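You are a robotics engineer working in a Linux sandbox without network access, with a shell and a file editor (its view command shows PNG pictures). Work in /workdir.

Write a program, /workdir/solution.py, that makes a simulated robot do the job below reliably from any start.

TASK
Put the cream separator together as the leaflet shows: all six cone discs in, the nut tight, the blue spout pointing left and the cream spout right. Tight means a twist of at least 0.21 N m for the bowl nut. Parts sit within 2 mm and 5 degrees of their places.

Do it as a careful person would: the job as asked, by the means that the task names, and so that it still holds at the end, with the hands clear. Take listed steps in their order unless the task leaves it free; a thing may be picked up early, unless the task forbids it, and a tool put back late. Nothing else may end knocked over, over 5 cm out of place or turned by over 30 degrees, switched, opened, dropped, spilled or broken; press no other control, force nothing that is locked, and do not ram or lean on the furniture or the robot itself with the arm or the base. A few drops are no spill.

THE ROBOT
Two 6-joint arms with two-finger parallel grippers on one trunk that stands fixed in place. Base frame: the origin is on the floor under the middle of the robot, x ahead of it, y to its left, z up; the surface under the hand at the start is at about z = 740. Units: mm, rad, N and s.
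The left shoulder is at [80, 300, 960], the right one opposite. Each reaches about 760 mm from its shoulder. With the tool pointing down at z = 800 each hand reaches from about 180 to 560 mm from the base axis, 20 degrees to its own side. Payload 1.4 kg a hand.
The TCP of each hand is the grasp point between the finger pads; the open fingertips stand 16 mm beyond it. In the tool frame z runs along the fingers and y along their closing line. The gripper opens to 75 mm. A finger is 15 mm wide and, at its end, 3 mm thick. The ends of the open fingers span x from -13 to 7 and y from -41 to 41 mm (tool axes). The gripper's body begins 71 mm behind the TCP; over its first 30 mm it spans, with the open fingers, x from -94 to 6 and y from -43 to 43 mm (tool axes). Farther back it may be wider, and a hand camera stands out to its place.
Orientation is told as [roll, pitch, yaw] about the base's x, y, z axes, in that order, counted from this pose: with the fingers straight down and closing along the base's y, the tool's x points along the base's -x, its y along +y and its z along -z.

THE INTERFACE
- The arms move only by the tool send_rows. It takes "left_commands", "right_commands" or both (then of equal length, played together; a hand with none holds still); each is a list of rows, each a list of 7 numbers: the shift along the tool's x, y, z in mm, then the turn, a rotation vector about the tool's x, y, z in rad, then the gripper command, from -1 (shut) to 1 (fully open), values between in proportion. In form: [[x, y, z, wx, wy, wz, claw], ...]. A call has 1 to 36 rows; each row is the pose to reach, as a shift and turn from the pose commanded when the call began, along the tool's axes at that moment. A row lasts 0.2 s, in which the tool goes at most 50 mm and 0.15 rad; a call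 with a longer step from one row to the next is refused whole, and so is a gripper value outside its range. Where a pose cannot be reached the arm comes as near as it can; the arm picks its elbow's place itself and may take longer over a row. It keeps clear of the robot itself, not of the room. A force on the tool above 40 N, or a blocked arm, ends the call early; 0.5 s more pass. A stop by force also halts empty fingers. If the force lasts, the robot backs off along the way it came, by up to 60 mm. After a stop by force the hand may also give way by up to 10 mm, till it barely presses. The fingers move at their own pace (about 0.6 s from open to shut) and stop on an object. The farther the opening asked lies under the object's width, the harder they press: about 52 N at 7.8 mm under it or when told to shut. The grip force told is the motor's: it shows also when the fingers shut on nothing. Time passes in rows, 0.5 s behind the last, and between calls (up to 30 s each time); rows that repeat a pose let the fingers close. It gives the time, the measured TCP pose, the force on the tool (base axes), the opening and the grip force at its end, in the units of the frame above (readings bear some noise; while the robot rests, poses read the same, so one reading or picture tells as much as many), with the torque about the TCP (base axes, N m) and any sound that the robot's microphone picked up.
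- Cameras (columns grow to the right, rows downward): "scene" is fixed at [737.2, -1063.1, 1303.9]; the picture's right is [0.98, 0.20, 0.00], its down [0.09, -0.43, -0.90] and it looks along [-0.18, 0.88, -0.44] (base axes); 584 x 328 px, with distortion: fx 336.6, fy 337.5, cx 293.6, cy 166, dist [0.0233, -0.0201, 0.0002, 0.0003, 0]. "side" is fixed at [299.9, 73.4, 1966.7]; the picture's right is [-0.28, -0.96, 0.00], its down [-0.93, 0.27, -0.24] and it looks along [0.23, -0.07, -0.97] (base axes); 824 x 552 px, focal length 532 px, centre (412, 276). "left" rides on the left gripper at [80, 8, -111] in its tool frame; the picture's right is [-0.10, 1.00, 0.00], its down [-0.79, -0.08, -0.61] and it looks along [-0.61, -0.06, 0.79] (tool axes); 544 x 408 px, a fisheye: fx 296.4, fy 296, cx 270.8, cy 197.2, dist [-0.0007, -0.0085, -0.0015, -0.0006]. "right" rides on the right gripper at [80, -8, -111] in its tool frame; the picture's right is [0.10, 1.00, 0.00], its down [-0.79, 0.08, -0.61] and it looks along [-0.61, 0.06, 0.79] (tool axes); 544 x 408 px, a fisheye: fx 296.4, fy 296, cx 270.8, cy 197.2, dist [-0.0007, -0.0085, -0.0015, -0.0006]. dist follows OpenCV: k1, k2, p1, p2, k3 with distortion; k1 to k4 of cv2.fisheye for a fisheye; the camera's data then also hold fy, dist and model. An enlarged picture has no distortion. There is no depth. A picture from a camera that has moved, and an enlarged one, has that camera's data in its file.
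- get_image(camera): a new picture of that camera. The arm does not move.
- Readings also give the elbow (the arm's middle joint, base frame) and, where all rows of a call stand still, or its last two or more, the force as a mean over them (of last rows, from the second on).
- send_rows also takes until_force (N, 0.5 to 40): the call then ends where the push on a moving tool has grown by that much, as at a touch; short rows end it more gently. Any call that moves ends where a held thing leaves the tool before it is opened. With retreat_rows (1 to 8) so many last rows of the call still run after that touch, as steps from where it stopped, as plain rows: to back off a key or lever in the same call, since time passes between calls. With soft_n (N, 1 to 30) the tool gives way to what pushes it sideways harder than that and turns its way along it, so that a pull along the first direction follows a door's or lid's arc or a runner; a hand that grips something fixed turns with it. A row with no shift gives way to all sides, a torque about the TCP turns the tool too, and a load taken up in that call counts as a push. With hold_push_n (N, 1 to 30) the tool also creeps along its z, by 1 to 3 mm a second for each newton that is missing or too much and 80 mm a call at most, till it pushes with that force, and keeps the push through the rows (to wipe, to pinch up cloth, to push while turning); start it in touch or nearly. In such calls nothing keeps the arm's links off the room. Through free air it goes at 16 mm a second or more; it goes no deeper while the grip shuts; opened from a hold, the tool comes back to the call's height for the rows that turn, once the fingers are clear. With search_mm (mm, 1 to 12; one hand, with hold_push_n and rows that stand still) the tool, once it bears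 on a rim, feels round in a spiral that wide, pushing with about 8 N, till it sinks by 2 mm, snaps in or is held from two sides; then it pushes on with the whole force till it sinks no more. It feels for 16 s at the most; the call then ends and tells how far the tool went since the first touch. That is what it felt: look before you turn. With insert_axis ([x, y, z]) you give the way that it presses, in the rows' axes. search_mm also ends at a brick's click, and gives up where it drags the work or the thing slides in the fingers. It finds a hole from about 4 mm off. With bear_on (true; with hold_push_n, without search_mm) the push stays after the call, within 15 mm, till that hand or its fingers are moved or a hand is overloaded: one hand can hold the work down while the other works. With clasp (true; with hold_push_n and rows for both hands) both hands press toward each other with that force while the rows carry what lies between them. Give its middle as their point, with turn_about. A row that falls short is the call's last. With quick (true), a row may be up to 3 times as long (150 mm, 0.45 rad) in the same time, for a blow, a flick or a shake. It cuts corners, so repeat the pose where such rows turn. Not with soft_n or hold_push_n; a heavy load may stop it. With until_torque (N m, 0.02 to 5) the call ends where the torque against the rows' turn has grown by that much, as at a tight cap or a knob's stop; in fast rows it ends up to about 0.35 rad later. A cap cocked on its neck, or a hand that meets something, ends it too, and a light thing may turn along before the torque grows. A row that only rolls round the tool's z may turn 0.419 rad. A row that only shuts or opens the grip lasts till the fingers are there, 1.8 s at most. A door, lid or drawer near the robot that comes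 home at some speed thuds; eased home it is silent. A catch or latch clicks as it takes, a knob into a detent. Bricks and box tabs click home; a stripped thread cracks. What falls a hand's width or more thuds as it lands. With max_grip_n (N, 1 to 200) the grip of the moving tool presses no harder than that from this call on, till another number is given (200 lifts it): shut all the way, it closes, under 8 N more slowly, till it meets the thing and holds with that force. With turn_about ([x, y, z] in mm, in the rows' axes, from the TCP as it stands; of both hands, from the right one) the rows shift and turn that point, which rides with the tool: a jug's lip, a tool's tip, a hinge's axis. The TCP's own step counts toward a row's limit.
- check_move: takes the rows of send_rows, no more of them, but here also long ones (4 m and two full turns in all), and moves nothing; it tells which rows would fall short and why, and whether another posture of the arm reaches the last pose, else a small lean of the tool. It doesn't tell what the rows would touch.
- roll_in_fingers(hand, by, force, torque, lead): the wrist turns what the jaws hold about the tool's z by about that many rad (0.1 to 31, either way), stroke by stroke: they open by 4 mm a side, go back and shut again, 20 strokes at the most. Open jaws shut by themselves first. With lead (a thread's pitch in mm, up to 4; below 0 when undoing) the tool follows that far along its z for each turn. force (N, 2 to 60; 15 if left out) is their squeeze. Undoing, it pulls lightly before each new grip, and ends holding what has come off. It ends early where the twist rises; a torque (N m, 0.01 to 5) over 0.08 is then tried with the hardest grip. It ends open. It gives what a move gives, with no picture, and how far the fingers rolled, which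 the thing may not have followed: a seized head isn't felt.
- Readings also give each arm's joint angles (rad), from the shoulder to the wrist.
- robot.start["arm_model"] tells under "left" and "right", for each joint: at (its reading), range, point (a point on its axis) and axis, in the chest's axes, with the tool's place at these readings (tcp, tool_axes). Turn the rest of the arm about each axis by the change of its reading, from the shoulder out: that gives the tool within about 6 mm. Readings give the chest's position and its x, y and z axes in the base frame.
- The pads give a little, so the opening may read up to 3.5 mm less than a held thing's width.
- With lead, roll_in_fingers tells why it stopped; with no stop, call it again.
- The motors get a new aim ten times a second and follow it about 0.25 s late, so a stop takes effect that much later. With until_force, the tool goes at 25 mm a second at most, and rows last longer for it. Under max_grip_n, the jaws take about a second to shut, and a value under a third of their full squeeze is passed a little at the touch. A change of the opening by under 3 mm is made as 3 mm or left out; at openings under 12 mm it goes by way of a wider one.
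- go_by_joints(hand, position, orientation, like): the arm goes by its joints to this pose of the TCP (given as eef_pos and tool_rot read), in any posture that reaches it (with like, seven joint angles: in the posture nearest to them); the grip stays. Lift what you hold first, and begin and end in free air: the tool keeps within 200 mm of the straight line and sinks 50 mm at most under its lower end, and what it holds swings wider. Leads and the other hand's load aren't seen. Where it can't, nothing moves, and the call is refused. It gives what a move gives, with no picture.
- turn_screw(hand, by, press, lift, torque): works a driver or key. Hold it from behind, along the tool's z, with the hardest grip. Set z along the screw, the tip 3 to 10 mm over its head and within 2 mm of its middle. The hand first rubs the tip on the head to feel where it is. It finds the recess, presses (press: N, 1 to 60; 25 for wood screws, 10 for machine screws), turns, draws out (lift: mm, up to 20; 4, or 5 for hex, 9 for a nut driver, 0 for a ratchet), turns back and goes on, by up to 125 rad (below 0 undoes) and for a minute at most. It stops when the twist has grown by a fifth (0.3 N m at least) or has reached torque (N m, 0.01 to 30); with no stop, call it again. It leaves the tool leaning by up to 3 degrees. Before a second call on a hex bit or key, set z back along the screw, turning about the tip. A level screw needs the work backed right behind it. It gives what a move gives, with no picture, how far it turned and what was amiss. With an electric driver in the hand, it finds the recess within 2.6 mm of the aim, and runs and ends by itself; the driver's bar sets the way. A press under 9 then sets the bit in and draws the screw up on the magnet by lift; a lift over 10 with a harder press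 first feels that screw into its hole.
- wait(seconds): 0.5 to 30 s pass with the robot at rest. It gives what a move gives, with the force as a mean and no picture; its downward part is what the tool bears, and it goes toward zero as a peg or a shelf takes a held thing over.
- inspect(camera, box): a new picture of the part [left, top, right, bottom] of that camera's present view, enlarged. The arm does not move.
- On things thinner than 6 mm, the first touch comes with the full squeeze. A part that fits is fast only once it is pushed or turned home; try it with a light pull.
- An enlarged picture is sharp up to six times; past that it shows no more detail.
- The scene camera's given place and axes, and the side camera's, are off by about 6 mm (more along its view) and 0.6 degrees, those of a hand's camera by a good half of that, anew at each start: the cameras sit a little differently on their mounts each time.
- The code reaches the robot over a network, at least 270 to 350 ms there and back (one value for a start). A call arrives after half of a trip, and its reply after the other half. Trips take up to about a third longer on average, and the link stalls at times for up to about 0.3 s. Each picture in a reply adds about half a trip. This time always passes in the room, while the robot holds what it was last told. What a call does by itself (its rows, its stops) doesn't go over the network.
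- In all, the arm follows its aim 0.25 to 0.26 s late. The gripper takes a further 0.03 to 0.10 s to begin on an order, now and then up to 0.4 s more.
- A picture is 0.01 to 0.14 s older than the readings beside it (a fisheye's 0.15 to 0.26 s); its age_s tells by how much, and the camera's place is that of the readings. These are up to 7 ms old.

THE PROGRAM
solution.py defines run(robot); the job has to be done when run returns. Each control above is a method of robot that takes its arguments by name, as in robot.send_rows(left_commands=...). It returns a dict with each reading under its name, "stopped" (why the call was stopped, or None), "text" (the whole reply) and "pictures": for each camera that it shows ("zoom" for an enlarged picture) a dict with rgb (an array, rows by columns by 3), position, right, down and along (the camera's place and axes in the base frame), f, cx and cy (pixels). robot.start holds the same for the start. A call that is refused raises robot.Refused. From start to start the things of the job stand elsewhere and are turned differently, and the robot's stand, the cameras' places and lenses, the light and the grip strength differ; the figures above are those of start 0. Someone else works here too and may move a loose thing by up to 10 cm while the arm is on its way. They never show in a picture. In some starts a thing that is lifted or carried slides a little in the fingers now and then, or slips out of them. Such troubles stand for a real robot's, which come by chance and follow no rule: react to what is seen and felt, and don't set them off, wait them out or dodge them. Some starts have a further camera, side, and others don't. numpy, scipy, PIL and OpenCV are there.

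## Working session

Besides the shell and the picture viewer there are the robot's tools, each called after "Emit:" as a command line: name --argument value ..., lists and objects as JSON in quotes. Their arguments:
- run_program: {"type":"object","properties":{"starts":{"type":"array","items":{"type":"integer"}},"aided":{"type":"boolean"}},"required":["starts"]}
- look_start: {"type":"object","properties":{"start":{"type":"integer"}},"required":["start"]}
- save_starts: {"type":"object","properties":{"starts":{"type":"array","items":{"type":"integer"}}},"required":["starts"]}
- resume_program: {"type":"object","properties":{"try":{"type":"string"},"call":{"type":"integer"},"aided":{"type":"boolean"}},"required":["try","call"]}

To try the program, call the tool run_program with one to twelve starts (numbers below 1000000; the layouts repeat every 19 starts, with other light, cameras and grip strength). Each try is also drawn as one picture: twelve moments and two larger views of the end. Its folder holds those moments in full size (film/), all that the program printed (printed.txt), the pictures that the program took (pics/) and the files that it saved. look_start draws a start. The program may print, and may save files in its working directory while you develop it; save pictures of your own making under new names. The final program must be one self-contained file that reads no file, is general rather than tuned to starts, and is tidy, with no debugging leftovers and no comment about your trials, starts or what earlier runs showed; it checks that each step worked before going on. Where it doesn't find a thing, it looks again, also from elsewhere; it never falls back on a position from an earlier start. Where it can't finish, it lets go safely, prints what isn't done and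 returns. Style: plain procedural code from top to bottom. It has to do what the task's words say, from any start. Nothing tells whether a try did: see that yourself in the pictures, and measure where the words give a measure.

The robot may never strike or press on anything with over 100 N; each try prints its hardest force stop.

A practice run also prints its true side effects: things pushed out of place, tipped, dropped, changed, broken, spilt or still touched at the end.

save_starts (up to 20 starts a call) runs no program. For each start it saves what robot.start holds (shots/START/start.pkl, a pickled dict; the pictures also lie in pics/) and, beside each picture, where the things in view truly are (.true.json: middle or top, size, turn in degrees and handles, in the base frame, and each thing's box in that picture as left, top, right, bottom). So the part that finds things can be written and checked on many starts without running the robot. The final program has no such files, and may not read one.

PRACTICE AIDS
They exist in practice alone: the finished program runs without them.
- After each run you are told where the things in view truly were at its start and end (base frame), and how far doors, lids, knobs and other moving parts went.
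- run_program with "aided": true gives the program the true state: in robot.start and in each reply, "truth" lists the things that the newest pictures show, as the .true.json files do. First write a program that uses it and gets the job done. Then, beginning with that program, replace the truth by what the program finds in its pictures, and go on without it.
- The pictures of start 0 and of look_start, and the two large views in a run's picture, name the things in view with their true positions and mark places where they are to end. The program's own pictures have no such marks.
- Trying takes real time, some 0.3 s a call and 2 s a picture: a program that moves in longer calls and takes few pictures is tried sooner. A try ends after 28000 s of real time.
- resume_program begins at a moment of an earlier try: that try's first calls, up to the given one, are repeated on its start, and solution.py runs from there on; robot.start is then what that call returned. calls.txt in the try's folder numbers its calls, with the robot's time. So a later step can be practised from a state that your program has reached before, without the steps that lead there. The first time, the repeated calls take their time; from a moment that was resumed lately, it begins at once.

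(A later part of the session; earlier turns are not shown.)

```bash
cd /workdir; grep -h "SHORT\|STOPPED\|SOUND\|REFUSED" runs/061_start*/trace.txt | cut -c1-200; grep -v "see#\|find_missing\|find_again\|> find_fallen" runs/061_start6/trace.txt | cut -c1-200 | tail -48; for s in 9 20 31 32; do grep "RIGHTING\|route" runs/061_start$s/trace.txt | cut -c1-200; done
```

```text
[87]     FALLEN hood [ 377.5 -151.7  740. ] lean 0 az 37
[87]   PLAN hood right tilt 45 head 20 cost 0.8 spot None slack 320
[87] < make_ready {hand=right grip=<[-3. -1. 68.] y-160> cost=0.8 spot=None}
[88] TRUE ready True hood ['[378.0, -151.0, 773.0] tilt 0']
[88] PLAN disc 1 right tilt 48 head 40 cost 0.8 spot None slack 160
[88] > take right disc 1 <[-5. -4.  9.] y-140>
[94]   gripped r tcp [423.3  80.6 768.1] open 59.1 F [-1.6 -0.6  0. ]
[96] < take True
[105] TRUE tipped disc 1 ['[420.0, -74.0, 749.0] tilt 180']
[105] CHECKPOINT tipped disc 1
[105] > make_ready disc 1
[124]     FALLEN disc 1 [420.5 -74.  757.7] lean 180 az -164
[124]   > set_upright disc 1
[124]     RIGHTING right cost 12.7 pick [ 26.7  33.3 135.4 -36.7 -18.  -14.2] end [  56.1   60.9   87.5   20.9   68.3 -100.3] [460.  -20.  815.9] lean 60
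[124]     route r [(402, -99, 854), (411, -105, 815), (397, -101, 785)] gap 9 (ends 38 9) reach 33.0
[129]   < set_upright True
[149]     FALLEN disc 1 [420.4 -73.7 757.8] lean 180 az -147
[149]   > set_upright disc 1
[149]     RIGHTING right cost 12.6 pick [ 24.1  34.1 132.5 -31.5 -27.  -23.7] end [  56.1   61.    87.3   21.    68.4 -100.4] [460.  -20.  815.9] lean 60
[154]   < set_upright True
[174]     FALLEN disc 1 [420.9 -73.6 758. ] lean 178 az -114
[174]   > set_upright disc 1
[174]     RIGHTING right cost 12.6 pick [ 23.7  34.3 128.9 -24.  -29.2 -28.7] end [  56.1   61.1   86.9   21.5   68.3 -100.2] [460.  -20.  815.9] lean 60
[179]   < set_upright True
[199]     FALLEN disc 1 [420.8 -73.6 757.7] lean 180 az -143
[199]   > set_upright disc 1
[199]     RIGHTING right cost 12.6 pick [ 23.9  34.5 131.9 -30.8 -27.7 -24.5] end [  56.1   61.1   87.1   21.2   68.4 -100.3] [460.  -20.  815.9] lean 60
[204]   < set_upright True
[224]     FALLEN disc 1 [421.  -73.6 757.3] lean 179 az -0
[224]   > set_upright disc 1
[224]     RIGHTING right cost 12.9 pick [ 45.1  38.2 118.9  -5.4  42.8  53.5] end [  56.2   61.2   86.9   21.4   68.4 -100.2] [460.  -20.  815.9] lean 60
[231]     gripped r tcp [417.8 -71.8 760.2] open 59.1 F [ 0.3 -0.2  0.7]
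[238]   < set_upright True
[259]     FALLEN disc 1 [430.3  -1.1 739.9] lean 0 az 64
[259]   PLAN disc 1 right tilt 42 head 40 cost 0.9 spot None slack 193
[259] < make_ready {hand=right grip=<[-4. -3. 16.] y-140> cost=0.9 spot=None}
[260] TRUE ready True disc 1 ['[430.0, -2.0, 749.0] tilt 0']
[260] PLAN disc 2 right tilt 48 head 59 cost 0.8 spot None slack 83
[260] > take right disc 2 <[-3. -5.  9.] y-120>
[266]   gripped r tcp [433.8 167.4 768.3] open 59.1 F [0.6 0.  0.6]
[268] < take True
[274] TRUE tipped disc 2 ['[430.0, -2.0, 749.0] tilt 0']
[274] CHECKPOINT tipped disc 2
[274] > make_ready disc 2
[293]     FALLEN disc 2 [438.1 174.4 760.1] lean 0 az 100
[293]   PLAN disc 2 right tilt 48 head 60 cost 0.9 spot None slack 83
[293] < make_ready {hand=right grip=<[-3. -5.  9.] y-120> cost=0.9 spot=None}
[294] TRUE ready True disc 2 ['[430.0, -2.0, 749.0] tilt 0']
[51]     RIGHTING right cost 7.3 pick [ 44.2  57.1  74.7  52.5  16.4 -56.4] end [ 35.5  30.1 130.1 -25.6  48.2  19.3] [ 420.  -160.   764.2] lean 39
[49]     RIGHTING left cost 7.1 pick [-25.4  62.8  60.3  57.8  10.1 -67.9] end [-56.2  74.4  48.3   4.    2.3   1.7] [ 440.  -260.   757.6] lean 31
[124]     RIGHTING right cost 4.4 pick [ 10.2  43.4  97.7  34.1  -8.2 103.1] end [ 33.5  38.1 130.1 -57.9  29.3   9.4] [ 480.  -100.   764.2] lean 39
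[124]     route r [(483, -209, 826), (475, -169, 802)] gap 9 (ends 38 9) reach 14.5
[50]     RIGHTING left cost 6.0 pick [  2.   50.8  82.3  51.3   3.8 -23.6] end [-46.2  49.5  97.7 -14.6 -11.7 -10.5] [460.  -80.  766.2] lean 20
[51]     RIGHTING left cost 5.5 pick [10.4 49.8 83.1 47.3  1.3  2.3] end [-30.8  68.7  47.4  63.4   1.8 -88.8] [480.    0.  757.3] lean 31
```

```bash
cd /workdir && grep "see#" runs/061_start6/trace.txt | cut -c1-200 | sed -n 1,30p; grep -h "see#" runs/061_start{9,20,31,32}/trace.txt | grep " w " | cut -c1-150; ls runs/061_start6/pics | grep right.png | tr '\n' ' ' | cut -c1-900
```

```text
[18]   see#1 r w hood fit 0.81 OK at [478.4 -67.8 740.2] axis [0.1 0.1] inno [0.8 1.2 2.7]
[20]   see#2 r z hood fit 0.91 OK at [478.8 -67.5 740.2] axis [-0.4 -0.1] inno [0.2 0.2 1. ]
[24]   see#3 r z hood fit 0.88 OK at [479.  -67.7 778.2] axis [-0.5  0. ] inno [ 0.1 -0.2  0.1]
[46]     see#4 r w can fit 0.74 OK at [ 656.  -449.6  740.7] axis [-0.  0.] inno [-0.9  0.6  0.2]
[46]     see#5 r w can fit 0.78 OK at [ 656.6 -448.8  739.7] axis [0.  0.2] inno [ 2.7 -1.2  3.5]
[46]     see#6 r w can fit 0.77 OK at [ 656.2 -448.6  739.9] axis [-0.   0.1] inno [ 0.1 -0.4  1. ]
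[46]     see#7 l w can fit 0.00 NO at [ 655.5 -448.4  740.6] axis [0.  0.1] inno [0. 0. 0.]
[46]     see#8 l w can fit 0.00 NO at [ 655.5 -448.4  740.6] axis [0.  0.1] inno [0. 0. 0.]
[46]     see#9 l w can fit 0.70 OK at [ 654.9 -446.5  741.3] axis [0.1 0.7] inno [ 2.9  1.5 -0.1]
[46]     see#10 r w cream spout fit 0.74 OK at [ 447.9 -303.   740.4] axis [-0.6  0.3] yaw -99.2 inno [ 0.8  1.5 -0.7]
[46]     see#11 r w cream spout fit 0.76 OK at [ 448.2 -302.9  739.7] axis [-0.6  0.4] yaw -99.2 inno [ 0.3  0.3 -1. ]
[46]     see#12 r w cream spout fit 0.76 OK at [ 447.8 -302.9  740.4] axis [-0.6  0.4] yaw -99.1 inno [-0.1  0.6 -1.8]
[46]     see#13 r w cream spout-tube fit 0.78 OK at [ 447.1 -302.9  741.7] axis [-0.6  0.4] yaw -99.2 inno [-0.4  1.2 -3.1]
[46]     see#14 l w cream spout fit 0.66 OK at [ 449.3 -306.2  737.1] axis [-0.3  0.3] yaw -99.2 inno [-4.7 -0.5  2.1]
[46]     see#15 l w cream spout fit 0.64 OK at [ 449.9 -308.5  735.9] axis [-0.4  0.4] yaw -99.1 inno [-4.3 -3.1  2.6]
[46]     see#16 l w cream spout fit 0.00 NO at [ 448.  -302.6  738.9] axis [-0.4  0.4] yaw -99.1 inno [0. 0. 0.]
[46]     see#17 l w milk spout fit 0.64 OK at [692.4 154.1 739.6] axis [ 0.7 -0. ] yaw 92.0 inno [ 0.1 -0.5  1.7]
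[46]     see#18 l w milk spout-tube fit 0.51 OK at [694.7 153.3 738.3] axis [0.6 0.1] yaw 89.5 inno [-0.5 -1.2  4.3]
[46]     see#19 l w milk spout fit 0.67 OK at [693.3 153.4 738.6] axis [0.6 0.2] yaw 89.5 inno [-0.8 -1.5  3.8]
[46]     see#20 l w milk spout-tube fit 0.61 OK at [695.5 152.8 737. ] axis [0.6 0.2] yaw 89.6 inno [ 1.6 -0.7  5.7]
[46]     see#21 l w milk spout fit 0.71 OK at [688.9 155.  742.2] axis [ 0.8 -0.1] yaw 89.7 inno [ 1.9 -2.2 -3.3]
[46]     see#22 r w milk spout fit 0.63 OK at [693.1 156.6 738.5] axis [0.5 0.2] yaw 89.7 inno [ 0.9 -0.5  3.9]
[46]     see#23 r w milk spout fit 0.69 OK at [692.9 156.6 738.9] axis [0.5 0.3] yaw 89.7 inno [ 1.8 -1.5  2.8]
[46]     see#24 r w milk spout fit 0.63 OK at [691.9 155.4 739.5] axis [0.5 0.3] yaw 89.6 inno [ 1.  -0.4  1.9]
[46]     see#25 r w chamber fit 0.74 OK at [ 702.7 -233.5  736.8] axis [0.  0.1] inno [ 0.3 -1.5  5. ]
[46]     see#26 r w chamber fit 0.76 OK at [ 700.1 -233.9  738.4] axis [-0.1  0.1] inno [-0.2 -0.3  1.6]
[46]     see#27 r w chamber fit 0.83 OK at [ 699.4 -234.   739. ] axis [ 0.1 -0.1] inno [ 0.2 -0.1  0.5]
[46]     see#28 l w chamber fit 0.70 OK at [ 699.3 -234.9  739. ] axis [0. 0.] inno [-0.7  0.1  0.9]
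[46]     see#29 l w chamber fit 0.00 NO at [ 698.7 -234.2  739.5] axis [0. 0.] inno [0. 0. 0.]
[46]     see#30 l w chamber fit 0.00 NO at [ 698.7 -234.2  739.5] axis [0. 0.] inno [0. 0. 0.]
[18]   see#1 r w hood fit 0.88 OK at [600.3  25.4 741.5] axis [-0.4 -0.4] inno [0.7 2.9 1.5]
[45]     see#4 r w can fit 0.69 OK at [ 618.6 -485.4  738.9] axis [-0.1  0. ] inno [-1.1  0.2  3.3]
[45]     see#5 r w can fit 0.78 OK at [ 617.4 -484.6  739.1] axis [0.1 0.3] inno [ 2.3 -2.1  2.1]
[45]     see#6 r w can fit 0.77 OK at [ 617.3 -484.5  739.1] axis [0.  0.2] inno [-0.3 -0.9  1.1]
[45]     see#7 l w can fit 0.00 NO at [ 616.4 -484.1  740. ] axis [0.  0.1] inno [0. 0. 0.]
[45]     see#8 l w can fit 0.00 NO at [ 616.4 -484.1  740. ] axis [0.  0.1] inno [0. 0. 0.]
[45]     see#9 l w can fit 0.79 OK at [ 616.2 -482.5  740.7] axis [0.  0.1] inno [3.  3.8 1.3]
[45]     see#10 r w cream spout fit 0.70 OK at [ 445.7 -284.7  741.2] axis [-0.5  0.2] yaw 13.6 inno [ 0.6  2.7 -1.7]
[45]     see#11 r w cream spout-tube fit 0.83 OK at [ 445.9 -284.7  740.8] axis [-0.5  0.2] yaw 13.7 inno [-0.   1.8 -2.2]
[45]     see#12 r w cream spout fit 0.75 OK at [ 446.  -284.5  740.8] axis [-0.5  0.3] yaw 13.7 inno [ 1.   1.4 -2.3]
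[45]     see#13 r w cream spout-tube fit 0.85 OK at [ 445.8 -284.5  741.1] axis [-0.5  0.2] yaw 13.7 inno [ 0.7  1.6 -2.3]
[45]     see#14 r w cream spout fit 0.76 OK at [ 445.7 -284.4  741. ] axis [-0.5  0.2] yaw 13.7 inno [ 0.  1. -3.]
[45]     see#15 r w cream spout-tube fit 0.84 OK at [ 446.6 -284.3  739.4] axis [-0.5  0.2] yaw 13.7 inno [-0.1  0.3 -0.6]
[45]     see#16 l w cream spout fit 0.68 OK at [ 446.8 -284.9  738.5] axis [-0.4  0.2] yaw 13.7 inno [-2.9 -0.5 -0.9]
[45]     see#17 l w cream spout fit 0.61 OK at [ 449.3 -292.3  734.6] axis [-0.2  0.2] yaw 13.7 inno [-7.1 -2.6  6. ]
[45]     see#18 l w cream spout fit 0.00 NO at [ 446.7 -284.4  738.8] axis [-0.4  0.2] yaw 13.7 inno [0. 0. 0.]
[45]     see#19 l w milk spout fit 0.69 OK at [634.2 215.  739.6] axis [ 0.6 -0.2] yaw 72.1 inno [-0.6 -0.8  1. ]
[45]     see#20 l w milk spout-tube fit 0.71 OK at [634.8 214.9 739.1] axis [ 0.4 -0.3] yaw 70.8 inno [-0.  -0.7  1.8]
[45]     see#21 l w milk spout fit 0.68 OK at [634.3 214.9 739.8] axis [ 0.6 -0.3] yaw 70.8 inno [0.2 0.5 1.2]
[45]     see#22 l w milk spout-tube fit 0.66 OK at [632.  215.4 741.9] axis [ 0.5 -0.2] yaw 71.5 inno [-0.8  0.5 -2.7]
[45]     see#23 l w milk spout fit 0.68 OK at [635.2 214.4 738.7] axis [ 0.6 -0.2] yaw 71.3 inno [-2.1 -1.8  1.4]
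[45]     see#24 l w milk spout-tube fit 0.71 OK at [632.4 215.2 741.4] axis [ 0.5 -0.2] yaw 71.5 inno [ 0.6  0.3 -1.7]
[45]     see#25 r w milk spout fit 0.72 OK at [629.8 210.8 743.3] axis [ 0.4 -0.3] yaw 71.5 inno [ 0.5 -1.4 -6.7]
[45]     see#26 r w milk spout fit 0.66 OK at [637.7 221.  736.7] axis [ 0.6 -0.1] yaw 71.4 inno [ 3.5 -1.2  8.9]
[45]     see#27 r w milk spout fit 0.65 OK at [630.4 211.5 742.8] axis [ 0.3 -0.2] yaw 71.4 inno [-3.9 -0.6 -4.5]
[45]     see#28 r w chamber fit 0.69 OK at [ 778.6 -153.2  738.1] axis [ 0.2 -0.1] inno [ 1.4 -1.7  5.3]
[45]     see#29 r w chamber fit 0.81 OK at [ 776.2 -154.4  739.5] axis [ 0.3 -0.3] inno [-1.4  0.   2.7]
[45]     see#30 r w chamber fit 0.70 OK at [ 778.2 -154.   738.3] axis [ 0.3 -0.3] inno [1.6 0.5 4.7]
[45]     see#31 l w chamber fit 0.75 OK at [ 783.2 -163.3  734.7] axis [ 0.4 -0.4] inno [-1.3  1.9 13.6]
[45]     see#32 l w chamber fit 0.77 OK at [ 783.5 -164.5  735.3] axis [ 0.1 -0.4] inno [-6.8 -2.3 12.8]
[45]     see#33 l w chamber fit 0.76 OK at [ 783.  -163.9  734.7] axis [ 0.4 -0.3] inno [-9.8 -1.1 11.1]
[45]     see#34 r w float fit 0.00 NO at [ 420.4 -549.7  740. ] axis [ 0.1 -0.3] inno [0. 0. 0.]
[45]     see#35 r w float fit 0.00 NO at [ 420.4 -549.7  740. ] axis [ 0.1 -0.3] inno [0. 0. 0.]
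[45]     see#36 r w float fit 0.78 OK at [ 422.9 -552.8  734.1] axis [ 0.2 -0.4] inno [-2.5 -2.8  6.6]
[45]     see#37 l w float fit 0.75 OK at [ 426.3 -580.1  726.7] axis [ 0.2 -0.4] inno [-20.    4.1  27.1]
[45]     see#38 l w float fit 0.00 NO at [ 420.4 -549.3  740.1] axis [ 0.2 -0.3] inno [0. 0. 0.]
[45]     see#39 l w float fit 0.00 NO at [ 420.4 -549.3  740.1] axis [ 0.2 -0.3] inno [0. 0. 0.]
[45]     see#40 l w necked disc fit 0.75 OK at [488.6  58.8 757.5] axis [0.5 0.3] inno [-1.3 -1.6  2.4]
[45]     see#41 l w necked disc fit 0.71 OK at [487.7  60.  758.6] axis [0.6 0.2] inno [-0.1 -0.2  1.6]
[45]     see#42 l w necked disc fit 0.74 OK at [487.8  59.8 758.1] axis [0.6 0.2] inno [-1.  -0.9  1.6]
[45]     see#43 r w necked disc fit 0.77 OK at [489.9  64.7 755.5] axis [0.6 0.4] inno [ 0.6 -1.   7. ]
[45]     see#44 r w necked disc fit 0.76 OK at [491.1  66.8 754.8] axis [0.6 0.5] inno [ 5.2 -2.9  6.3]
[45]     see#45 r w necked disc fit 0.68 OK at [491.6  67.3 753. ] axis [0.7 0.6] inno [ 7.6 -2.5  7.4]
[45]     see#46 l w ring fit 0.00 NO at [403.1 328.9 760.1] axis [-0.  0.] inno [0. 0. 0.]
[45]     see#47 l w ring fit 0.90 OK at [403.1 328.3 760.9] axis [-0.  0.] inno [-0.4  1.  -0.1]
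[45]     see#48 l w ring fit 0.95 OK at [403.7 328.7 759.1] axis [-0.   0.1] inno [ 0.6 -0.6  0.6]
[45]     see#49 r w ring fit 0.81 OK at [403.1 327.3 760.9] axis [0. 0.] inno [-1.3  0.1 -0.5]
[45]     see#50 r w ring fit 0.00 NO at [403.4 328.7 760.1] axis [0. 0.] inno [0. 0. 0.]
[45]     see#51 r w ring fit 0.00 NO at [403.4 328.7 760.1] axis [0. 0.] inno [0. 0. 0.]
[45]     see#52 l w disc 1 fit 0.83 OK at [396.6  63.7 759.6] axis [0.3 0.1] inno [ 0.3  0.  -0.1]
[45]     see#53 l w disc 1 fit 0.80 OK at [396.6  63.5 759.6] axis [ 0.3 -0. ] inno [-0.2  0.3  0. ]
[45]     see#54 l w disc 1 fit 0.82 OK at [396.7  63.5 759.3] axis [0.3 0.1] inno [ 0.1 -0.3  0.5]
[45]     see#55 r w disc 1 fit 0.73 OK at [397.6  66.  757.7] axis [0.3 0.2] inno [ 2.1 -1.3  2. ]
[45]     see#56 r w disc 1 fit 0.80 OK at [397.5  65.9 757.4] axis [0.3 0.3] inno [ 1.3 -0.5  3.1]
[45]     see#57 r w disc 1 fit 0.78 OK at [397.4  65.7 757.6] axis [0.3 0.3] inno [ 2.2 -1.2  1.7]
[45]     see#58 l w disc 2 fit 0.78 OK at [399.1 151.9 759. ] axis [0.5 0.1] inno [-0.3 -0.6  0.7]
[45]     see#59 l w disc 2 fit 0.77 OK at [399.2 151.8 758.8] axis [0.5 0. ] inno [-0.2 -0.3  1.2]
[45]     see#60 l w disc 2 fit 0.77 OK at [399.  151.9 759.1] axis [0.4 0.1] inno [-0.2 -0.4  0.6]
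[45]     see#61 r w disc 2 fit 0.76 OK at [399.9 155.8 757. ] axis [0.4 0.2] inno [ 2.1 -0.4  4.2]
[45]     see#62 r w disc 2 fit 0.75 OK at [399.5 154.5 758.3] axis [0.3 0.1] inno [ 2.  -0.9  1.6]
[45]     see#63 r w disc 2 fit 0.00 NO at [398.8 152.2 759.7] axis [0.4 0.1] inno [0. 0. 0.]
[45]     see#64 l w disc 3 fit 0.00 NO at [400.8 240.6 760. ] axis [-0.   0.3] inno [0. 0. 0.]
[45]     see#65 l w disc 3 fit 0.72 OK at [401.1 240.4 760.3] axis [-0.1  0.5] inno [0.  0.5 0.1]
[45]     see#66 l w disc 3 fit 0.82 OK at [401.2 240.4 759.9] axis [-0.1  0.5] inno [ 0.1 -0.1 -0. ]
[45]     see#67 r w disc 3 fit 0.70 OK at [401.6 242.3 758.9] axis [-0.   0.4] inno [1.2 0.  1.8]
[45]     see#68 r w disc 3 fit 0.71 OK at [399.9 236.5 762.1] axis [-0.1  0.3] inno [-3.5  1.2 -3. ]
[45]     see#69 r w disc 3 fit 0.00 NO at [401.1 240.4 760.1] axis [-0.1  0.4] inno [0. 0. 0.]
[45]     see#70 l w disc 4 fit 0.85 OK at [489.7 149.6 759.7] axis [0.3 0.7] inno [ 0.1 -0.1  0.1]
[45]     see#71 l w disc 4 fit 0.83 OK at [489.6 149.6 759.8] axis [0.3 0.5] inno [-0.   0.1  0.1]
[45]     see#72 l w disc 4 fit 0.83 OK at [490.4 149.  758.6] axis [0.3 0.6] inno [-0.8 -0.4  1.2]
[45]     see#73 r w disc 4 fit 0.67 OK at [488.7 147.5 761.3] axis [0.3 0.6] inno [-1.   0.1 -2.6]
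[45]     see#74 r w disc 4 fit 0.71 OK at [487.4 145.2 762.4] axis [0.2 0.6] inno [-3.6  1.4 -4.1]
[45]     see#75 r w disc 4 fit 0.00 NO at [489.7 149.5 759.7] axis [0.3 0.6] inno [0. 0. 0.]
[45]     see#76 l w disc 5 fit 0.86 OK at [491.9 238.2 759.6] axis [0.3 0.2] inno [ 0.  -0.2  0.5]
[45]     see#77 l w disc 5 fit 0.78 OK at [492.1 238.  759.4] axis [0.4 0.3] inno [ 0.  -0.2  0.8]
[45]     see#78 l w disc 5 fit 0.81 OK at [492.5 237.8 758.6] axis [0.5 0.3] inno [-0.5 -0.5  1.4]
[45]     see#79 r w disc 5 fit 0.71 OK at [494.1 243.6 756.2] axis [0.4 0.3] inno [2.8 0.1 6.5]
[45]     see#80 r w disc 5 fit 0.72 OK at [491.3 237.2 760.4] axis [0.3 0.4] inno [-0.8  0.2 -0.7]
[45]     see#81 r w disc 5 fit 0.00 NO at [491.7 238.1 759.9] axis [0.4 0.3] inno [0. 0. 0.]
[45]     see#82 l w disc 6 fit 0.85 OK at [493.9 326.7 760.1] axis [0.3 0.3] inno [ 0.4 -0.4  1. ]
[45]     see#83 l w disc 6 fit 0.77 OK at [494.4 326.6 759.4] axis [0.3 0.3] inno [ 0.5 -0.7  1.8]
[45]     see#84 l w disc 6 fit 0.76 OK at [493.9 326.5 760. ] axis [0.4 0.4] inno [-0.1 -0.3  0.8]
[45]     see#85 r w disc 6 fit 0.72 OK at [493.8 327.4 760.1] axis [0.3 0.3] inno [ 0.5 -0.   1.1]
[45]     see#86 r w disc 6 fit 0.73 OK at [494.2 328.8 759.6] axis [0.3 0.2] inno [ 2.1 -0.4  1.4]
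[45]     see#87 r w disc 6 fit 0.00 NO at [493.4 326.5 760.7] axis [0.3 0.3] inno [0. 0. 0.]
[45]     see#88 r w nut fit 0.44 NO at [447.6 -77.  747.5] axis [0.2 0.1] inno [-13.5   4.7  -8.4]
[45]     see#89 r w nut fit 0.33 NO at [444.8 -76.  761.1] axis [0.2 0.1] inno [ -7.4  10.2 -22.4]
[45]     see#90 r w nut fit 0.32 NO at [452.5 -70.4 748.5] axis [0.2 0.1] inno [-7.4  8.7 -2.8]
[45]     see#91 l w nut fit 0.56 OK at [451.7 -65.6 736.7] axis [0.2 0. ] inno [-1.4 -1.   4.3]
[45]     see#92 l w nut fit 0.60 OK at [453.1 -67.9 735.2] axis [ 0.2 -0.1] inno [-4.7 -3.   5.7]
[45]     see#93 l w nut fit 0.68 OK at [449.7 -61.3 740.7] axis [ 0.2 -0.1] inno [ 1.   0.4 -0.5]
[54]     see#94 r w hood fit 0.70 OK at [ 423.1 -119.1  784.8] axis [-6.2 50.9] inno [ 0.6 -0.9 -0.8]
[81]     see#97 r w can fit 0.69 OK at [ 618.4 -486.1  739.4] axis [-0.  0.] inno [-0.5  0.1  2.4]
[81]     see#98 r w can fit 0.79 OK at [ 617.2 -485.1  739.9] axis [0.1 0.3] inno [ 1.9 -0.9  1.1]
[81]     see#99 r w can fit 0.76 OK at [ 617.5 -485.3  739.5] axis [0.  0.2] inno [-0.5 -0.6  0.8]
[81]     see#100 l w can fit 0.00 NO at [ 616.8 -485.   740.1] axis [0.1 0.1] inno [0. 0. 0.]
[81]     see#101 l w can fit 0.00 NO at [ 616.8 -485.   740.1] axis [0.1 0.1] inno [0. 0. 0.]
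[81]     see#102 l w can fit 0.77 OK at [ 616.3 -483.8  740.7] axis [-0.   0.1] inno [ 0.7  3.7 -0.9]
[81]     see#103 r w cream spout fit 0.69 OK at [ 445.4 -285.6  742. ] axis [-0.7  0.2] yaw 13.7 inno [ 0.6  3.3 -3.1]
[81]     see#104 r w cream spout-tube fit 0.83 OK at [ 445.5 -285.8  741.7] axis [-0.6  0.2] yaw 13.7 inno [-0.1  2.7 -3.2]
[81]     see#105 r w cream spout fit 0.75 OK at [ 446.  -285.1  741.4] axis [-0.6  0.2] yaw 13.6 inno [ 1.4  2.1 -2.8]
[81]     see#106 r w cream spout-tube fit 0.82 OK at [ 446.8 -285.1  739.8] axis [-0.5  0.2] yaw 13.7 inno [ 0.4  0.8 -1.3]
[81]     see#107 r w cream spout fit 0.76 OK at [ 445.9 -285.1  741.4] axis [-0.6  0.2] yaw 13.7 inno [-0.1  1.4 -3.6]
[81]     see#108 r w cream spout-tube fit 0.85 OK at [ 446.8 -285.   739.7] axis [-0.6  0.2] yaw 13.7 inno [-0.2  0.6 -1.2]
[81]     see#109 l w cream spout fit 0.62 OK at [ 447.3 -285.9  738.1] axis [-0.3  0.2] yaw 13.7 inno [-3.1 -1.1 -0.8]
[81]     see#110 l w cream spout fit 0.60 OK at [ 449.2 -292.5  734.6] axis [-0.4  0.1] yaw 13.7 inno [-6.9 -2.9  4.1]
[81]     see#111 l w cream spout fit 0.00 NO at [ 446.7 -285.   738.6] axis [-0.5  0.2] yaw 13.7 inno [0. 0. 0.]
[81]     see#112 l w milk spout fit 0.68 OK at [636.1 214.9 739.5] axis [ 0.7 -0.2] yaw 71.4 inno [-0.2 -0.4  2.3]
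[81]     see#113 l w milk spout-tube fit 0.63 OK at [635.4 215.2 740.1] axis [ 0.5 -0.2] yaw 70.7 inno [ 0.1 -0.1  0.5]
[81]     see#114 l w milk spout fit 0.67 OK at [633.5 214.8 741.9] axis [ 0.5 -0.2] yaw 70.7 inno [-1.9  1.4 -0.7]
[81]     see#115 l w milk spout-tube fit 0.68 OK at [632.2 215.1 743. ] axis [ 0.5 -0.2] yaw 71.6 inno [-1.2  0.8 -4.1]
[81]     see#116 l w milk spout fit 0.68 OK at [635.6 214.1 739.5] axis [ 0.6 -0.2] yaw 71.4 inno [-1.4 -1.7  0.6]
[81]     see#117 l w milk spout-tube fit 0.75 OK at [632.4 215.  742.5] axis [ 0.5 -0.2] yaw 71.5 inno [ 1.2  0.3 -3.2]
[81]     see#118 r w milk spout fit 0.70 OK at [631.5 212.  742.4] axis [ 0.4 -0.2] yaw 71.5 inno [ 1.9 -1.3 -5.1]
< truncated lines 145-796 >
... 6.4]
[45]     see#51 r w necked disc fit 0.00 NO at [555.  197.8 759.6] axis [ 0.4 -0.1] inno [0. 0. 0.]
[45]     see#52 r w necked disc fit 0.83 OK at [557.7 202.1 757.3] axis [0.4 0. ] inno [ 3.4 -0.9  4.4]
[45]     see#53 r w necked disc fit 0.00 NO at [555.  197.8 759.7] axis [ 0.4 -0.1] inno [0. 0. 0.]
[45]     see#54 l w ring fit 0.00 NO at [450.9 458.2 759.9] axis [-0.2 -0.2] inno [0. 0. 0.]
[45]     see#55 l w ring fit 0.00 NO at [450.9 458.2 759.9] axis [-0.2 -0.2] inno [0. 0. 0.]
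[45]     see#56 l w ring fit 0.94 OK at [451.5 458.2 759.2] axis [-0.2 -0.1] inno [-0.1 -0.2  1. ]
[45]     see#57 r w ring fit 0.73 OK at [450.4 454.9 761. ] axis [-0.2 -0.3] inno [-2.2 -0.9 -1.9]
[45]     see#58 r w ring fit 0.00 NO at [451.2 457.9 759.7] axis [-0.2 -0.2] inno [0. 0. 0.]
[45]     see#59 r w ring fit 0.00 NO at [451.2 457.9 759.7] axis [-0.2 -0.2] inno [0. 0. 0.]
[45]     see#60 l w disc 2 fit 0.81 OK at [461.1 281.5 757.7] axis [0.8 0.2] inno [ 0.  -1.4  1.4]
[45]     see#61 l w disc 2 fit 0.79 OK at [460.5 281.6 758.5] axis [0.8 0.2] inno [ 0.2 -0.4  1.3]
[45]     see#62 l w disc 2 fit 0.80 OK at [460.5 281.7 758.8] axis [0.8 0.3] inno [-0.2 -0.1  0.9]
[45]     see#63 r w disc 2 fit 0.75 OK at [462.  286.9 756.2] axis [0.7 0.3] inno [2.8 0.  5.8]
[45]     see#64 r w disc 2 fit 0.67 OK at [460.2 281.9 759.2] axis [0.7 0.3] inno [ 0.2 -0.1 -0. ]
[45]     see#65 r w disc 2 fit 0.00 NO at [460.1 281.7 759.3] axis [0.7 0.2] inno [0. 0. 0.]
[45]     see#66 l w disc 3 fit 0.77 OK at [466.9 192.  756.5] axis [ 0.8 -0.4] inno [-0.7 -2.1  3.2]
[45]     see#67 l w disc 3 fit 0.81 OK at [466.2 192.8 757. ] axis [ 0.9 -0.4] inno [ 0.4 -1.2  2.8]
[45]     see#68 l w disc 3 fit 0.73 OK at [465.9 192.8 757.3] axis [ 1.  -0.5] inno [-0.9 -0.9  2.1]
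[45]     see#69 r w disc 3 fit 0.66 OK at [467.  198.3 755.8] axis [ 0.9 -0.3] inno [ 2.1 -0.2  6.2]
[45]     see#70 r w disc 3 fit 0.71 OK at [465.1 193.9 759. ] axis [ 0.9 -0.3] inno [ 0.5 -0.1  0.4]
[45]     see#71 r w disc 3 fit 0.00 NO at [464.9 193.4 759.3] axis [ 0.9 -0.4] inno [0. 0. 0.]
[45]     see#72 l w disc 4 fit 0.84 OK at [543.6 463.8 758.1] axis [0.5 0.5] inno [ 1.6 -2.   2.5]
[45]     see#73 l w disc 4 fit 0.76 OK at [543.3 463.7 758.2] axis [0.6 0.7] inno [ 2.  -1.5  2.6]
[45]     see#74 l w disc 4 fit 0.83 OK at [543.3 463.6 758.3] axis [0.6 0.6] inno [ 0.6 -0.4  3. ]
[45]     see#75 r w disc 4 fit 0.58 OK at [543.7 468.8 757.7] axis [0.6 0.6] inno [3.3 1.  6.2]
[45]     see#76 r w disc 4 fit 0.00 NO at [541.4 462.7 760.5] axis [0.5 0.6] inno [0. 0. 0.]
[45]     see#77 r w disc 4 fit 0.66 OK at [543.5 468.7 758.3] axis [0.5 0.6] inno [ 5.3 -0.8  3.7]
[45]     see#78 l w disc 5 fit 0.81 OK at [548.3 374.9 757.9] axis [0.7 0.1] inno [ 0.7 -1.6  2.7]
[45]     see#79 l w disc 5 fit 0.82 OK at [547. 375. 759.] axis [0.8 0.1] inno [ 0.8 -0.7  1.1]
[45]     see#80 l w disc 5 fit 0.78 OK at [547.2 374.8 758.9] axis [0.9 0.2] inno [-0.1 -0.3  1.7]
[45]     see#81 r w disc 5 fit 0.00 NO at [546.1 374.6 760.1] axis [0.8 0.1] inno [0. 0. 0.]
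[45]     see#82 r w disc 5 fit 0.00 NO at [546.1 374.6 760.1] axis [0.8 0.1] inno [0. 0. 0.]
[45]     see#83 r w disc 5 fit 0.63 OK at [549.6 382.7 756.7] axis [0.7 0.2] inno [ 7.  -1.4  6.2]
[45]     see#84 l w disc 6 fit 0.83 OK at [552.5 286.  758.3] axis [ 0.7 -0.2] inno [-0.  -1.   2.1]
[45]     see#85 l w disc 6 fit 0.85 OK at [552.9 286.2 757.5] axis [ 0.8 -0.2] inno [ 1.2 -1.1  2.7]
[45]     see#86 l w disc 6 fit 0.84 OK at [553.1 286.  757.4] axis [ 0.9 -0.2] inno [-0.7 -0.5  3.2]
[45]     see#87 r w disc 6 fit 0.00 NO at [551.  286.2 759.8] axis [ 0.8 -0.2] inno [0. 0. 0.]
[45]     see#88 r w disc 6 fit 0.00 NO at [551.  286.2 759.8] axis [ 0.8 -0.2] inno [0. 0. 0.]
[45]     see#89 r w disc 6 fit 0.69 OK at [551.9 288.4 758.9] axis [ 0.8 -0.2] inno [ 1.9 -0.4  1.6]
[45]     see#90 l w nut fit 0.57 OK at [584.5 -10.4 731.2] axis [ 0.3 -0.3] inno [-0.5 -1.2 13.4]
[45]     see#91 r w nut fit 0.56 OK at [580.4  -0.2 735.9] axis [ 0.2 -0.4] inno [ 0.4 -0.6  5.9]
[45]     see#92 r w nut fit 0.55 OK at [576.2  -3.9 740.2] axis [ 0.1 -0.4] inno [-0.4  0.1 -1.1]
[45]     see#93 l w nut fit 0.64 OK at [584.8 -11.4 732.2] axis [ 0.3 -0.5] inno [-5.9 -4.  11.5]
[45]     see#94 r w nut fit 0.54 OK at [580.   -0.5 735.9] axis [ 0.2 -0.5] inno [ 3.4 -1.2  4.5]
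[45]     see#95 l w nut fit 0.59 OK at [586.  -12.3 729. ] axis [ 0.3 -0.5] inno [-10.4  -3.2  12.6]
[54]     see#96 l w disc 1 fit 0.79 OK at [453.5 370.4 764.8] axis [28.7  5.8] inno [ 0.4  0.6 -1.4]
[80]     see#99 r w can fit 0.70 OK at [ 754.6 -418.8  739.7] axis [-0.9 -0.2] inno [-0.7 -0.4  1.7]
[80]     see#100 r w can fit 0.69 OK at [ 755.8 -418.8  738.4] axis [-1.  0.] inno [-0.2 -1.6  4. ]
[80]     see#101 r w can fit 0.70 OK at [ 754.5 -418.4  739.2] axis [-1.  0.] inno [-0.1 -0.8  2.1]
[80]     see#102 l w can fit 0.73 OK at [ 752.4 -418.4  740.3] axis [-1.1  0.2] inno [-3.9 -0.4 -1.2]
[80]     see#103 l w can fit 0.00 NO at [ 752.3 -418.3  740.4] axis [-0.9 -0. ] inno [0. 0. 0.]
[80]     see#104 l w can fit 0.76 OK at [ 752.5 -417.7  740.6] axis [-0.8  0.1] inno [3.6 0.3 2.7]
[80]     see#105 r w cream spout fit 0.80 OK at [ 522.6 -105.3  742.5] axis [-1.1 -0.4] yaw -175.1 inno [-0.3  0.8 -1.1]
[80]     see#106 r w cream spout-tube fit 0.75 OK at [ 525.9 -102.7  739.2] axis [-0.8 -0.4] yaw -175.4 inno [ 1.2 -1.8  3.8]
[80]     see#107 r w cream spout fit 0.76 OK at [ 521.8 -105.6  743.4] axis [-1.1 -0.4] yaw -175.3 inno [ 0.3  0.1 -3.1]
[80]     see#108 r w cream spout-tube fit 0.83 OK at [ 523.  -104.8  741.7] axis [-1.  -0.4] yaw -175.3 inno [-0.  -0.  -0.1]
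[80]     see#109 r w cream spout fit 0.76 OK at [ 521.9 -105.5  743.1] axis [-1.1 -0.4] yaw -175.3 inno [-0.9  0.2 -2.4]
[80]     see#110 r w cream spout-tube fit 0.80 OK at [ 525.1 -103.2  738.7] axis [-0.9 -0.5] yaw -175.3 inno [ 2.  -1.2  3.7]
[80]     see#111 l w cream spout fit 0.53 OK at [ 523.  -102.   742.8] axis [-1.   0.1] yaw -175.4 inno [ 4.3 -1.2 -2.7]
[80]     see#112 l w cream spout-tube fit 0.70 OK at [ 525.5 -105.9  739.4] axis [-1.  -0.4] yaw -171.6 inno [-1.  -0.3  3.9]
[80]     see#113 l w cream spout fit 0.57 OK at [ 528.7 -109.5  736.6] axis [-0.9 -0.3] yaw -171.6 inno [-3.5 -3.9  7.5]
[80]     see#114 l w cream spout-tube fit 0.65 OK at [ 527.8 -108.2  737.7] axis [-0.9 -0.4] yaw -171.1 inno [-4.8 -2.2  6.3]
[80]     see#115 l w cream spout fit 0.74 OK at [ 523.2 -101.6  742.8] axis [-1.2 -0.2] yaw -171.1 inno [ 1.1 -0.2 -2.7]
[80]     see#116 l w milk spout fit 0.65 OK at [695.5 222.9 740. ] axis [ 0.3 -0.2] yaw 85.8 inno [-1.1  0.6  1.2]
[80]     see#117 l w milk spout-tube fit 0.53 OK at [698.3 222.3 738.3] axis [ 0.2 -0.1] yaw 85.3 inno [ 0.  -1.1  3.5]
[80]     see#118 l w milk spout fit 0.68 OK at [691.9 223.  742.7] axis [ 0.3 -0.1] yaw 85.3 inno [-2.8  0.1 -3.3]
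[80]     see#119 l w milk spout-tube fit 0.53 OK at [695.9 222.4 739.4] axis [0.2 0.1] yaw 86.1 inno [ 0.4 -0.3  1. ]
[80]     see#120 l w milk spout fit 0.64 OK at [699.5 222.7 736. ] axis [ 0.3 -0.1] yaw 86.1 inno [ 1.9 -1.5  4.8]
[80]     see#121 l w milk spout-tube fit 0.62 OK at [698.5 222.9 736.9] axis [0.2 0.1] yaw 86.6 inno [-1.5 -0.5  4.9]
[80]     see#122 r w milk spout fit 0.71 OK at [690.7 218.9 743.4] axis [0.2 0. ] yaw 86.4 inno [-0.8 -0.4 -7.6]
[80]     see#123 r w milk spout fit 0.72 OK at [692.3 220.3 741.9] axis [ 0.3 -0.2] yaw 86.4 inno [-2.9  1.9 -3.5]
[80]     see#124 r w milk spout fit 0.75 OK at [689.  216.8 744.9] axis [0.1 0.1] yaw 86.4 inno [-7.6  0.7 -8.5]
[80]     see#125 r w chamber fit 0.74 OK at [ 678.2 -123.5  741.8] axis [ 0.2 -0.2] inno [ 0.4  0.5 -3.6]
[80]     see#126 r w chamber fit 0.72 OK at [ 680.  -122.8  740.9] axis [ 0.5 -0.2] inno [-0.1  0.3 -0.5]
[80]     see#127 r w chamber fit 0.75 OK at [ 680.  -122.7  741.1] axis [ 0.5 -0. ] inno [-0.2  0.3 -0.9]
[80]     see#128 l w chamber fit 0.74 OK at [ 679.9 -121.6  741.2] axis [ 0.5 -0.3] inno [ 0.1  0.4 -1.6]
[80]     see#129 l w chamber fit 0.75 OK at [ 682.  -124.   739.5] axis [ 0.4 -0.3] inno [-1.3 -0.2  1.8]
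[80]     see#130 l w chamber fit 0.75 OK at [ 684.  -125.6  737.8] axis [ 0.4 -0.2] inno [-3.6 -0.1  4.6]
[80]     see#131 l w hood fit 0.79 OK at [524.7  92.5 741.7] axis [-0.3 -0.4] inno [-0.9  1.5 -2.3]
[80]     see#132 l w hood fit 0.78 OK at [526.1  91.5 740.3] axis [-0.1 -0.3] inno [ 0.2  0.1 -0.9]
[80]     see#133 l w hood fit 0.78 OK at [528.2  90.6 737.6] axis [ 0.1 -0.1] inno [-0.4 -0.4  3. ]
[80]     see#134 r w hood fit 0.74 OK at [529.4  96.  735.9] axis [-0.2 -0. ] inno [ 1.9 -0.2  5.6]
[80]     see#135 r w hood fit 0.77 OK at [525.6  91.2 740.7] axis [-0.1  0.1] inno [-0.4  1.2 -2.1]
[80]     see#136 r w hood fit 0.75 OK at [528.1  94.5 737.6] axis [ 0.1 -0.1] inno [ 2.8 -0.7  2.4]
[80]     see#137 r w float fit 0.80 OK at [ 521.1 -270.6  736.9] axis [0.2 0.1] inno [ 0.5 -0.9  2.7]
[80]     see#138 r w float fit 0.81 OK at [ 520.3 -270.7  737.3] axis [0.2 0. ] inno [-0.  -0.8  1.1]
[80]     see#139 r w float fit 0.82 OK at [ 520.4 -270.7  736.9] axis [0.2 0. ] inno [ 0.2 -0.8  1.6]
[80]     see#140 l w float fit 0.72 OK at [ 521.3 -275.3  735.8] axis [ 0.3 -0.1] inno [-2.4  0.9  4.6]
[80]     see#141 l w float fit 0.71 OK at [ 526.9 -287.6  730. ] axis [ 0.3 -0.2] inno [-14.4  -3.5  12.9]
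[80]     see#142 l w float fit 0.00 NO at [ 519.2 -270.9  738.8] axis [ 0.3 -0. ] inno [0. 0. 0.]
[80]     see#143 l w necked disc fit 0.79 OK at [558.5 196.6 757.1] axis [ 0.4 -0.1] inno [-1.1 -1.6  3.8]
[80]     see#144 l w necked disc fit 0.73 OK at [557.3 197.3 757.7] axis [ 0.5 -0.2] inno [ 0.6 -0.8  2.3]
[80]     see#145 l w necked disc fit 0.71 OK at [560.  196.4 754.9] axis [ 0.5 -0.2] inno [-2.2 -1.   6.2]
[80]     see#146 r w necked disc fit 0.00 NO at [555.8 198.  759.7] axis [ 0.4 -0.2] inno [0. 0. 0.]
[80]     see#147 r w necked disc fit 0.82 OK at [556.5 199.  759.2] axis [ 0.5 -0. ] inno [0.8 0.  1. ]
[80]     see#148 r w necked disc fit 0.00 NO at [555.8 198.  759.8] axis [ 0.5 -0.1] inno [0. 0. 0.]
[80]     see#149 l w ring fit 0.00 NO at [451.3 458.8 759.7] axis [-0.2 -0.2] inno [0. 0. 0.]
[80]     see#150 l w ring fit 0.00 NO at [451.3 458.8 759.7] axis [-0.2 -0.2] inno [0. 0. 0.]
[80]     see#151 l w ring fit 0.94 OK at [451.8 458.3 760. ] axis [-0.4 -0.3] inno [-0.7  0.6  0.2]
[80]     see#152 r w ring fit 0.76 OK at [451.6 457.3 760.1] axis [-0.3 -0.3] inno [-0.7 -0.4 -0.9]
[80]     see#153 r w ring fit 0.00 NO at [451.9 458.3 759.7] axis [-0.3 -0.3] inno [0. 0. 0.]
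[80]     see#154 r w ring fit 0.00 NO at [451.9 458.3 759.7] axis [-0.3 -0.3] inno [0. 0. 0.]
[80]     see#155 l w disc 2 fit 0.79 OK at [460.3 282.  759.3] axis [0.9 0.2] inno [-0.3  0.  -0.2]
[80]     see#156 l w disc 2 fit 0.81 OK at [460.1 281.9 759.8] axis [0.9 0.1] inno [-0.1  0.4 -0.3]
[80]     see#157 l w disc 2 fit 0.77 OK at [461.  281.8 758.8] axis [0.9 0.1] inno [-0.3  0.1  1. ]
[80]     see#158 r w disc 2 fit 0.72 OK at [463.8 290.7 754. ] axis [0.8 0.3] inno [4.9 0.3 9.6]
[80]     see#159 r w disc 2 fit 0.72 OK at [459.8 279.9 760.4] axis [0.8 0.2] inno [-1.8  0.6 -1.7]
[80]     see#160 r w disc 2 fit 0.00 NO at [460.6 281.9 759.3] axis [0.8 0.2] inno [0. 0. 0.]
[80]     see#161 l w disc 3 fit 0.77 OK at [466.9 192.2 757.2] axis [ 1.  -0.4] inno [-1.2 -1.3  2.5]
[80]     see#162 l w disc 3 fit 0.82 OK at [465.8 192.9 758.4] axis [ 1.1 -0.4] inno [-0.  -0.5  0.8]
[80]     see#163 l w disc 3 fit 0.75 OK at [465.7 193.3 758.6] axis [ 1.1 -0.4] inno [ 0.1 -0.3  0.9]
[80]     see#164 r w disc 3 fit 0.74 OK at [467.1 197.3 756.4] axis [ 1.  -0.2] inno [ 1.8 -0.1  4.9]
[80]     see#165 r w disc 3 fit 0.73 OK at [467.  197.1 757.2] axis [ 1.  -0.2] inno [ 3.2 -1.   3.1]
[80]     see#166 r w disc 3 fit 0.00 NO at [465.4 193.4 759.3] axis [ 1.  -0.3] inno [0. 0. 0.]
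[80]     see#167 l w disc 4 fit 0.85 OK at [541.9 463.8 760.1] axis [0.6 0.6] inno [ 0.6 -0.5  0.4]
[80]     see#168 l w disc 4 fit 0.78 OK at [543.3 464.8 758.5] axis [0.7 0.7] inno [ 2.1 -1.4  1.8]
[80]     see#169 l w disc 4 fit 0.82 OK at [542.8 464.2 759.3] axis [0.8 0.6] inno [ 0.1 -0.1  2.2]
[80]     see#170 r w disc 4 fit 0.70 OK at [540.3 460.3 762.1] axis [0.6 0.6] inno [-1.7 -0.7 -3.4]
[80]     see#171 r w disc 4 fit 0.00 NO at [541.6 463.6 760.6] axis [0.6 0.6] inno [0. 0. 0.]
[80]     see#172 r w disc 4 fit 0.67 OK at [542.4 466.  759.7] axis [0.5 0.6] inno [ 2.2 -0.5  1.4]
[80]     see#173 l w disc 5 fit 0.81 OK at [548.  375.5 758.8] axis [0.8 0.2] inno [ 0.7 -1.   1.9]
[80]     see#174 l w disc 5 fit 0.83 OK at [547.6 375.7 758.8] axis [0.9 0.2] inno [ 1.  -0.8  1.3]
[80]     see#175 l w disc 5 fit 0.81 OK at [547.9 375.4 758.8] axis [1.  0.2] inno [-0.3 -0.2  2.1]
[80]     see#176 r w disc 5 fit 0.00 NO at [546.7 375.2 760.2] axis [0.9 0.2] inno [0. 0. 0.]
[80]     see#177 r w disc 5 fit 0.00 NO at [546.7 375.2 760.2] axis [0.9 0.2] inno [0. 0. 0.]
[80]     see#178 r w disc 5 fit 0.60 OK at [548.2 378.9 758.6] axis [0.7 0.2] inno [ 3.2 -0.7  2.8]
[80]     see#179 l w disc 6 fit 0.83 OK at [552.4 286.4 758.8] axis [ 1.  -0.2] inno [-0.  -0.7  1.5]
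[80]     see#180 l w disc 6 fit 0.84 OK at [552.5 286.6 758.5] axis [ 1.  -0.1] inno [ 0.8 -0.7  1.7]
[80]     see#181 l w disc 6 fit 0.86 OK at [553.1 286.5 758. ] axis [ 1.1 -0.2] inno [-0.6 -0.3  2.6]
[80]     see#182 r w disc 6 fit 0.00 NO at [551.4 286.6 759.9] axis [ 1.  -0.2] inno [0. 0. 0.]
[80]     see#183 r w disc 6 fit 0.00 NO at [551.4 286.6 759.9] axis [ 1.  -0.2] inno [0. 0. 0.]
[80]     see#184 r w disc 6 fit 0.72 OK at [553.2 290.4 758.1] axis [ 0.9 -0.1] inno [ 3.2 -0.8  3.1]
[80]     see#185 l w nut fit 0.62 OK at [586.2 -11.5 730. ] axis [ 0.3 -0.6] inno [-1.2 -0.9 15.5]
[80]     see#186 r w nut fit 0.50 OK at [573.3  -7.7 743.7] axis [ 0.3 -0.6] inno [-2.7  2.3 -6.5]
[80]     see#187 r w nut fit 0.61 OK at [579.6  -1.4 737.3] axis [ 0.3 -0.6] inno [ 0.5 -0.3  3.6]
[80]     see#188 l w nut fit 0.64 OK at [583.2  -9.  734.4] axis [ 0.4 -0.8] inno [-4.1 -2.7  8.2]
[80]     see#189 r w nut fit 0.56 OK at [579.2  -1.8 737.9] axis [ 0.4 -0.7] inno [ 1.8 -0.6  2. ]
[80]     see#190 l w nut fit 0.54 OK at [582.9  -8.1 733.8] axis [ 0.5 -0.7] inno [-5.7 -1.6  7.2]
[90]   see#191 l w hood fit 0.87 OK at [527.9  92.9 741.9] axis [-0.2 -0.1] inno [0.8 2.4 1.1]
000_right.png 014_right.png 017_right.png 019_right.png 024_right.png 056_right.png 059_right.png 061_right.png 069_right.png 100_right.png 102_right.png 104_right.png 112_right.png 115_right.png 142_right.png 144_right.png 146_right.png 153_right.png 156_right.png 170_right.png 172_right.png 174_right.png 181_right.png 184_right.png 198_right.png 200_right.png 202_right.png 209_right.png 212_right.png 226_right.png 228_right.png 230_right.png 236_right.png 239_right.png 252_right.png 255_right.png 257_right.png 263_right.png 266_right.png 290_right.png 292_right.png 294_right.png 301_right.png 304_right.png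 325_right.png 327_right.png 329_right.png 336_right.png 
```

```bash
cd /workdir && grep -A4 "RIGHTING" runs/061_start6/trace.txt | grep "see#" | cut -c1-140; python - <<'EOF'
import cv2,numpy as np
ims=[cv2.imread('/workdir/runs/061_start6/pics/%s_right.png'%n) for n in ('156','184','266')]
im=np.hstack([(255*(i/255.)**0.7).astype(np.uint8)[::-1,::-1] for i in ims]); cv2.imwrite('/workdir/tmp/a.png',cv2.resize(im,None,fx=0.75,fy=0.75,interpolation=cv2.INTER_AREA))
EOF
```

```text
[56]     see#91 l w hood fit 0.68 OK at [407.5 -84.2 785.3] axis [-50.1 -11.3] inno [-0.3  0.5 -1.1]
[57]     see#92 l z hood fit 0.73 OK at [407.3 -84.6 785.5] axis [-50.1 -11.4] inno [ 0.4  0.4 -0.4]
[59]     see#93 l z hood fit 0.73 OK at [408.1 -83.8 785.4] axis [-50.1 -11.5] inno [-1.4 -1.6 -0.5]
[126]     see#271 r w disc 1 fit 0.00 NO at [420.5 -74.  757.7] axis [-0.4 -0.1] inno [0. 0. 0.]
[151]     see#359 r w disc 1 fit 0.00 NO at [420.4 -73.7 757.8] axis [-0.1 -0.1] inno [0. 0. 0.]
[168]     see#360 r w can fit 0.74 OK at [ 656.2 -450.4  741.2] axis [0.1 0.1] inno [-0.3  0.5 -0.1]
[176]     see#447 r w disc 1 fit 0.00 NO at [420.9 -73.6 758. ] axis [-0.9 -2.1] inno [0. 0. 0.]
[193]     see#448 r w can fit 0.74 OK at [ 656.1 -450.4  741.4] axis [0.1 0.1] inno [-0.6  0.8 -0.2]
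[201]     see#535 r w disc 1 fit 0.00 NO at [420.8 -73.6 757.7] axis [-0.2 -0.1] inno [0. 0. 0.]
[218]     see#536 r w can fit 0.73 OK at [ 656.5 -450.7  741. ] axis [0.1 0.2] inno [-0.4  0.   0. ]
[226]     see#623 r w disc 1 fit 0.64 OK at [423.1 -74.2 757.5] axis [-0.2 -0.1] inno [-0.1  0.3  2.5]
[227]     see#624 r z disc 1 fit 0.83 OK at [420.  -73.7 758.2] axis [0.3 0. ] inno [-0.5  0.5 -3. ]
[229]     see#625 r z disc 1 fit 0.83 OK at [421.6 -74.8 758.1] axis [0.2 0. ] inno [-1.7  0.4  0.4]
```

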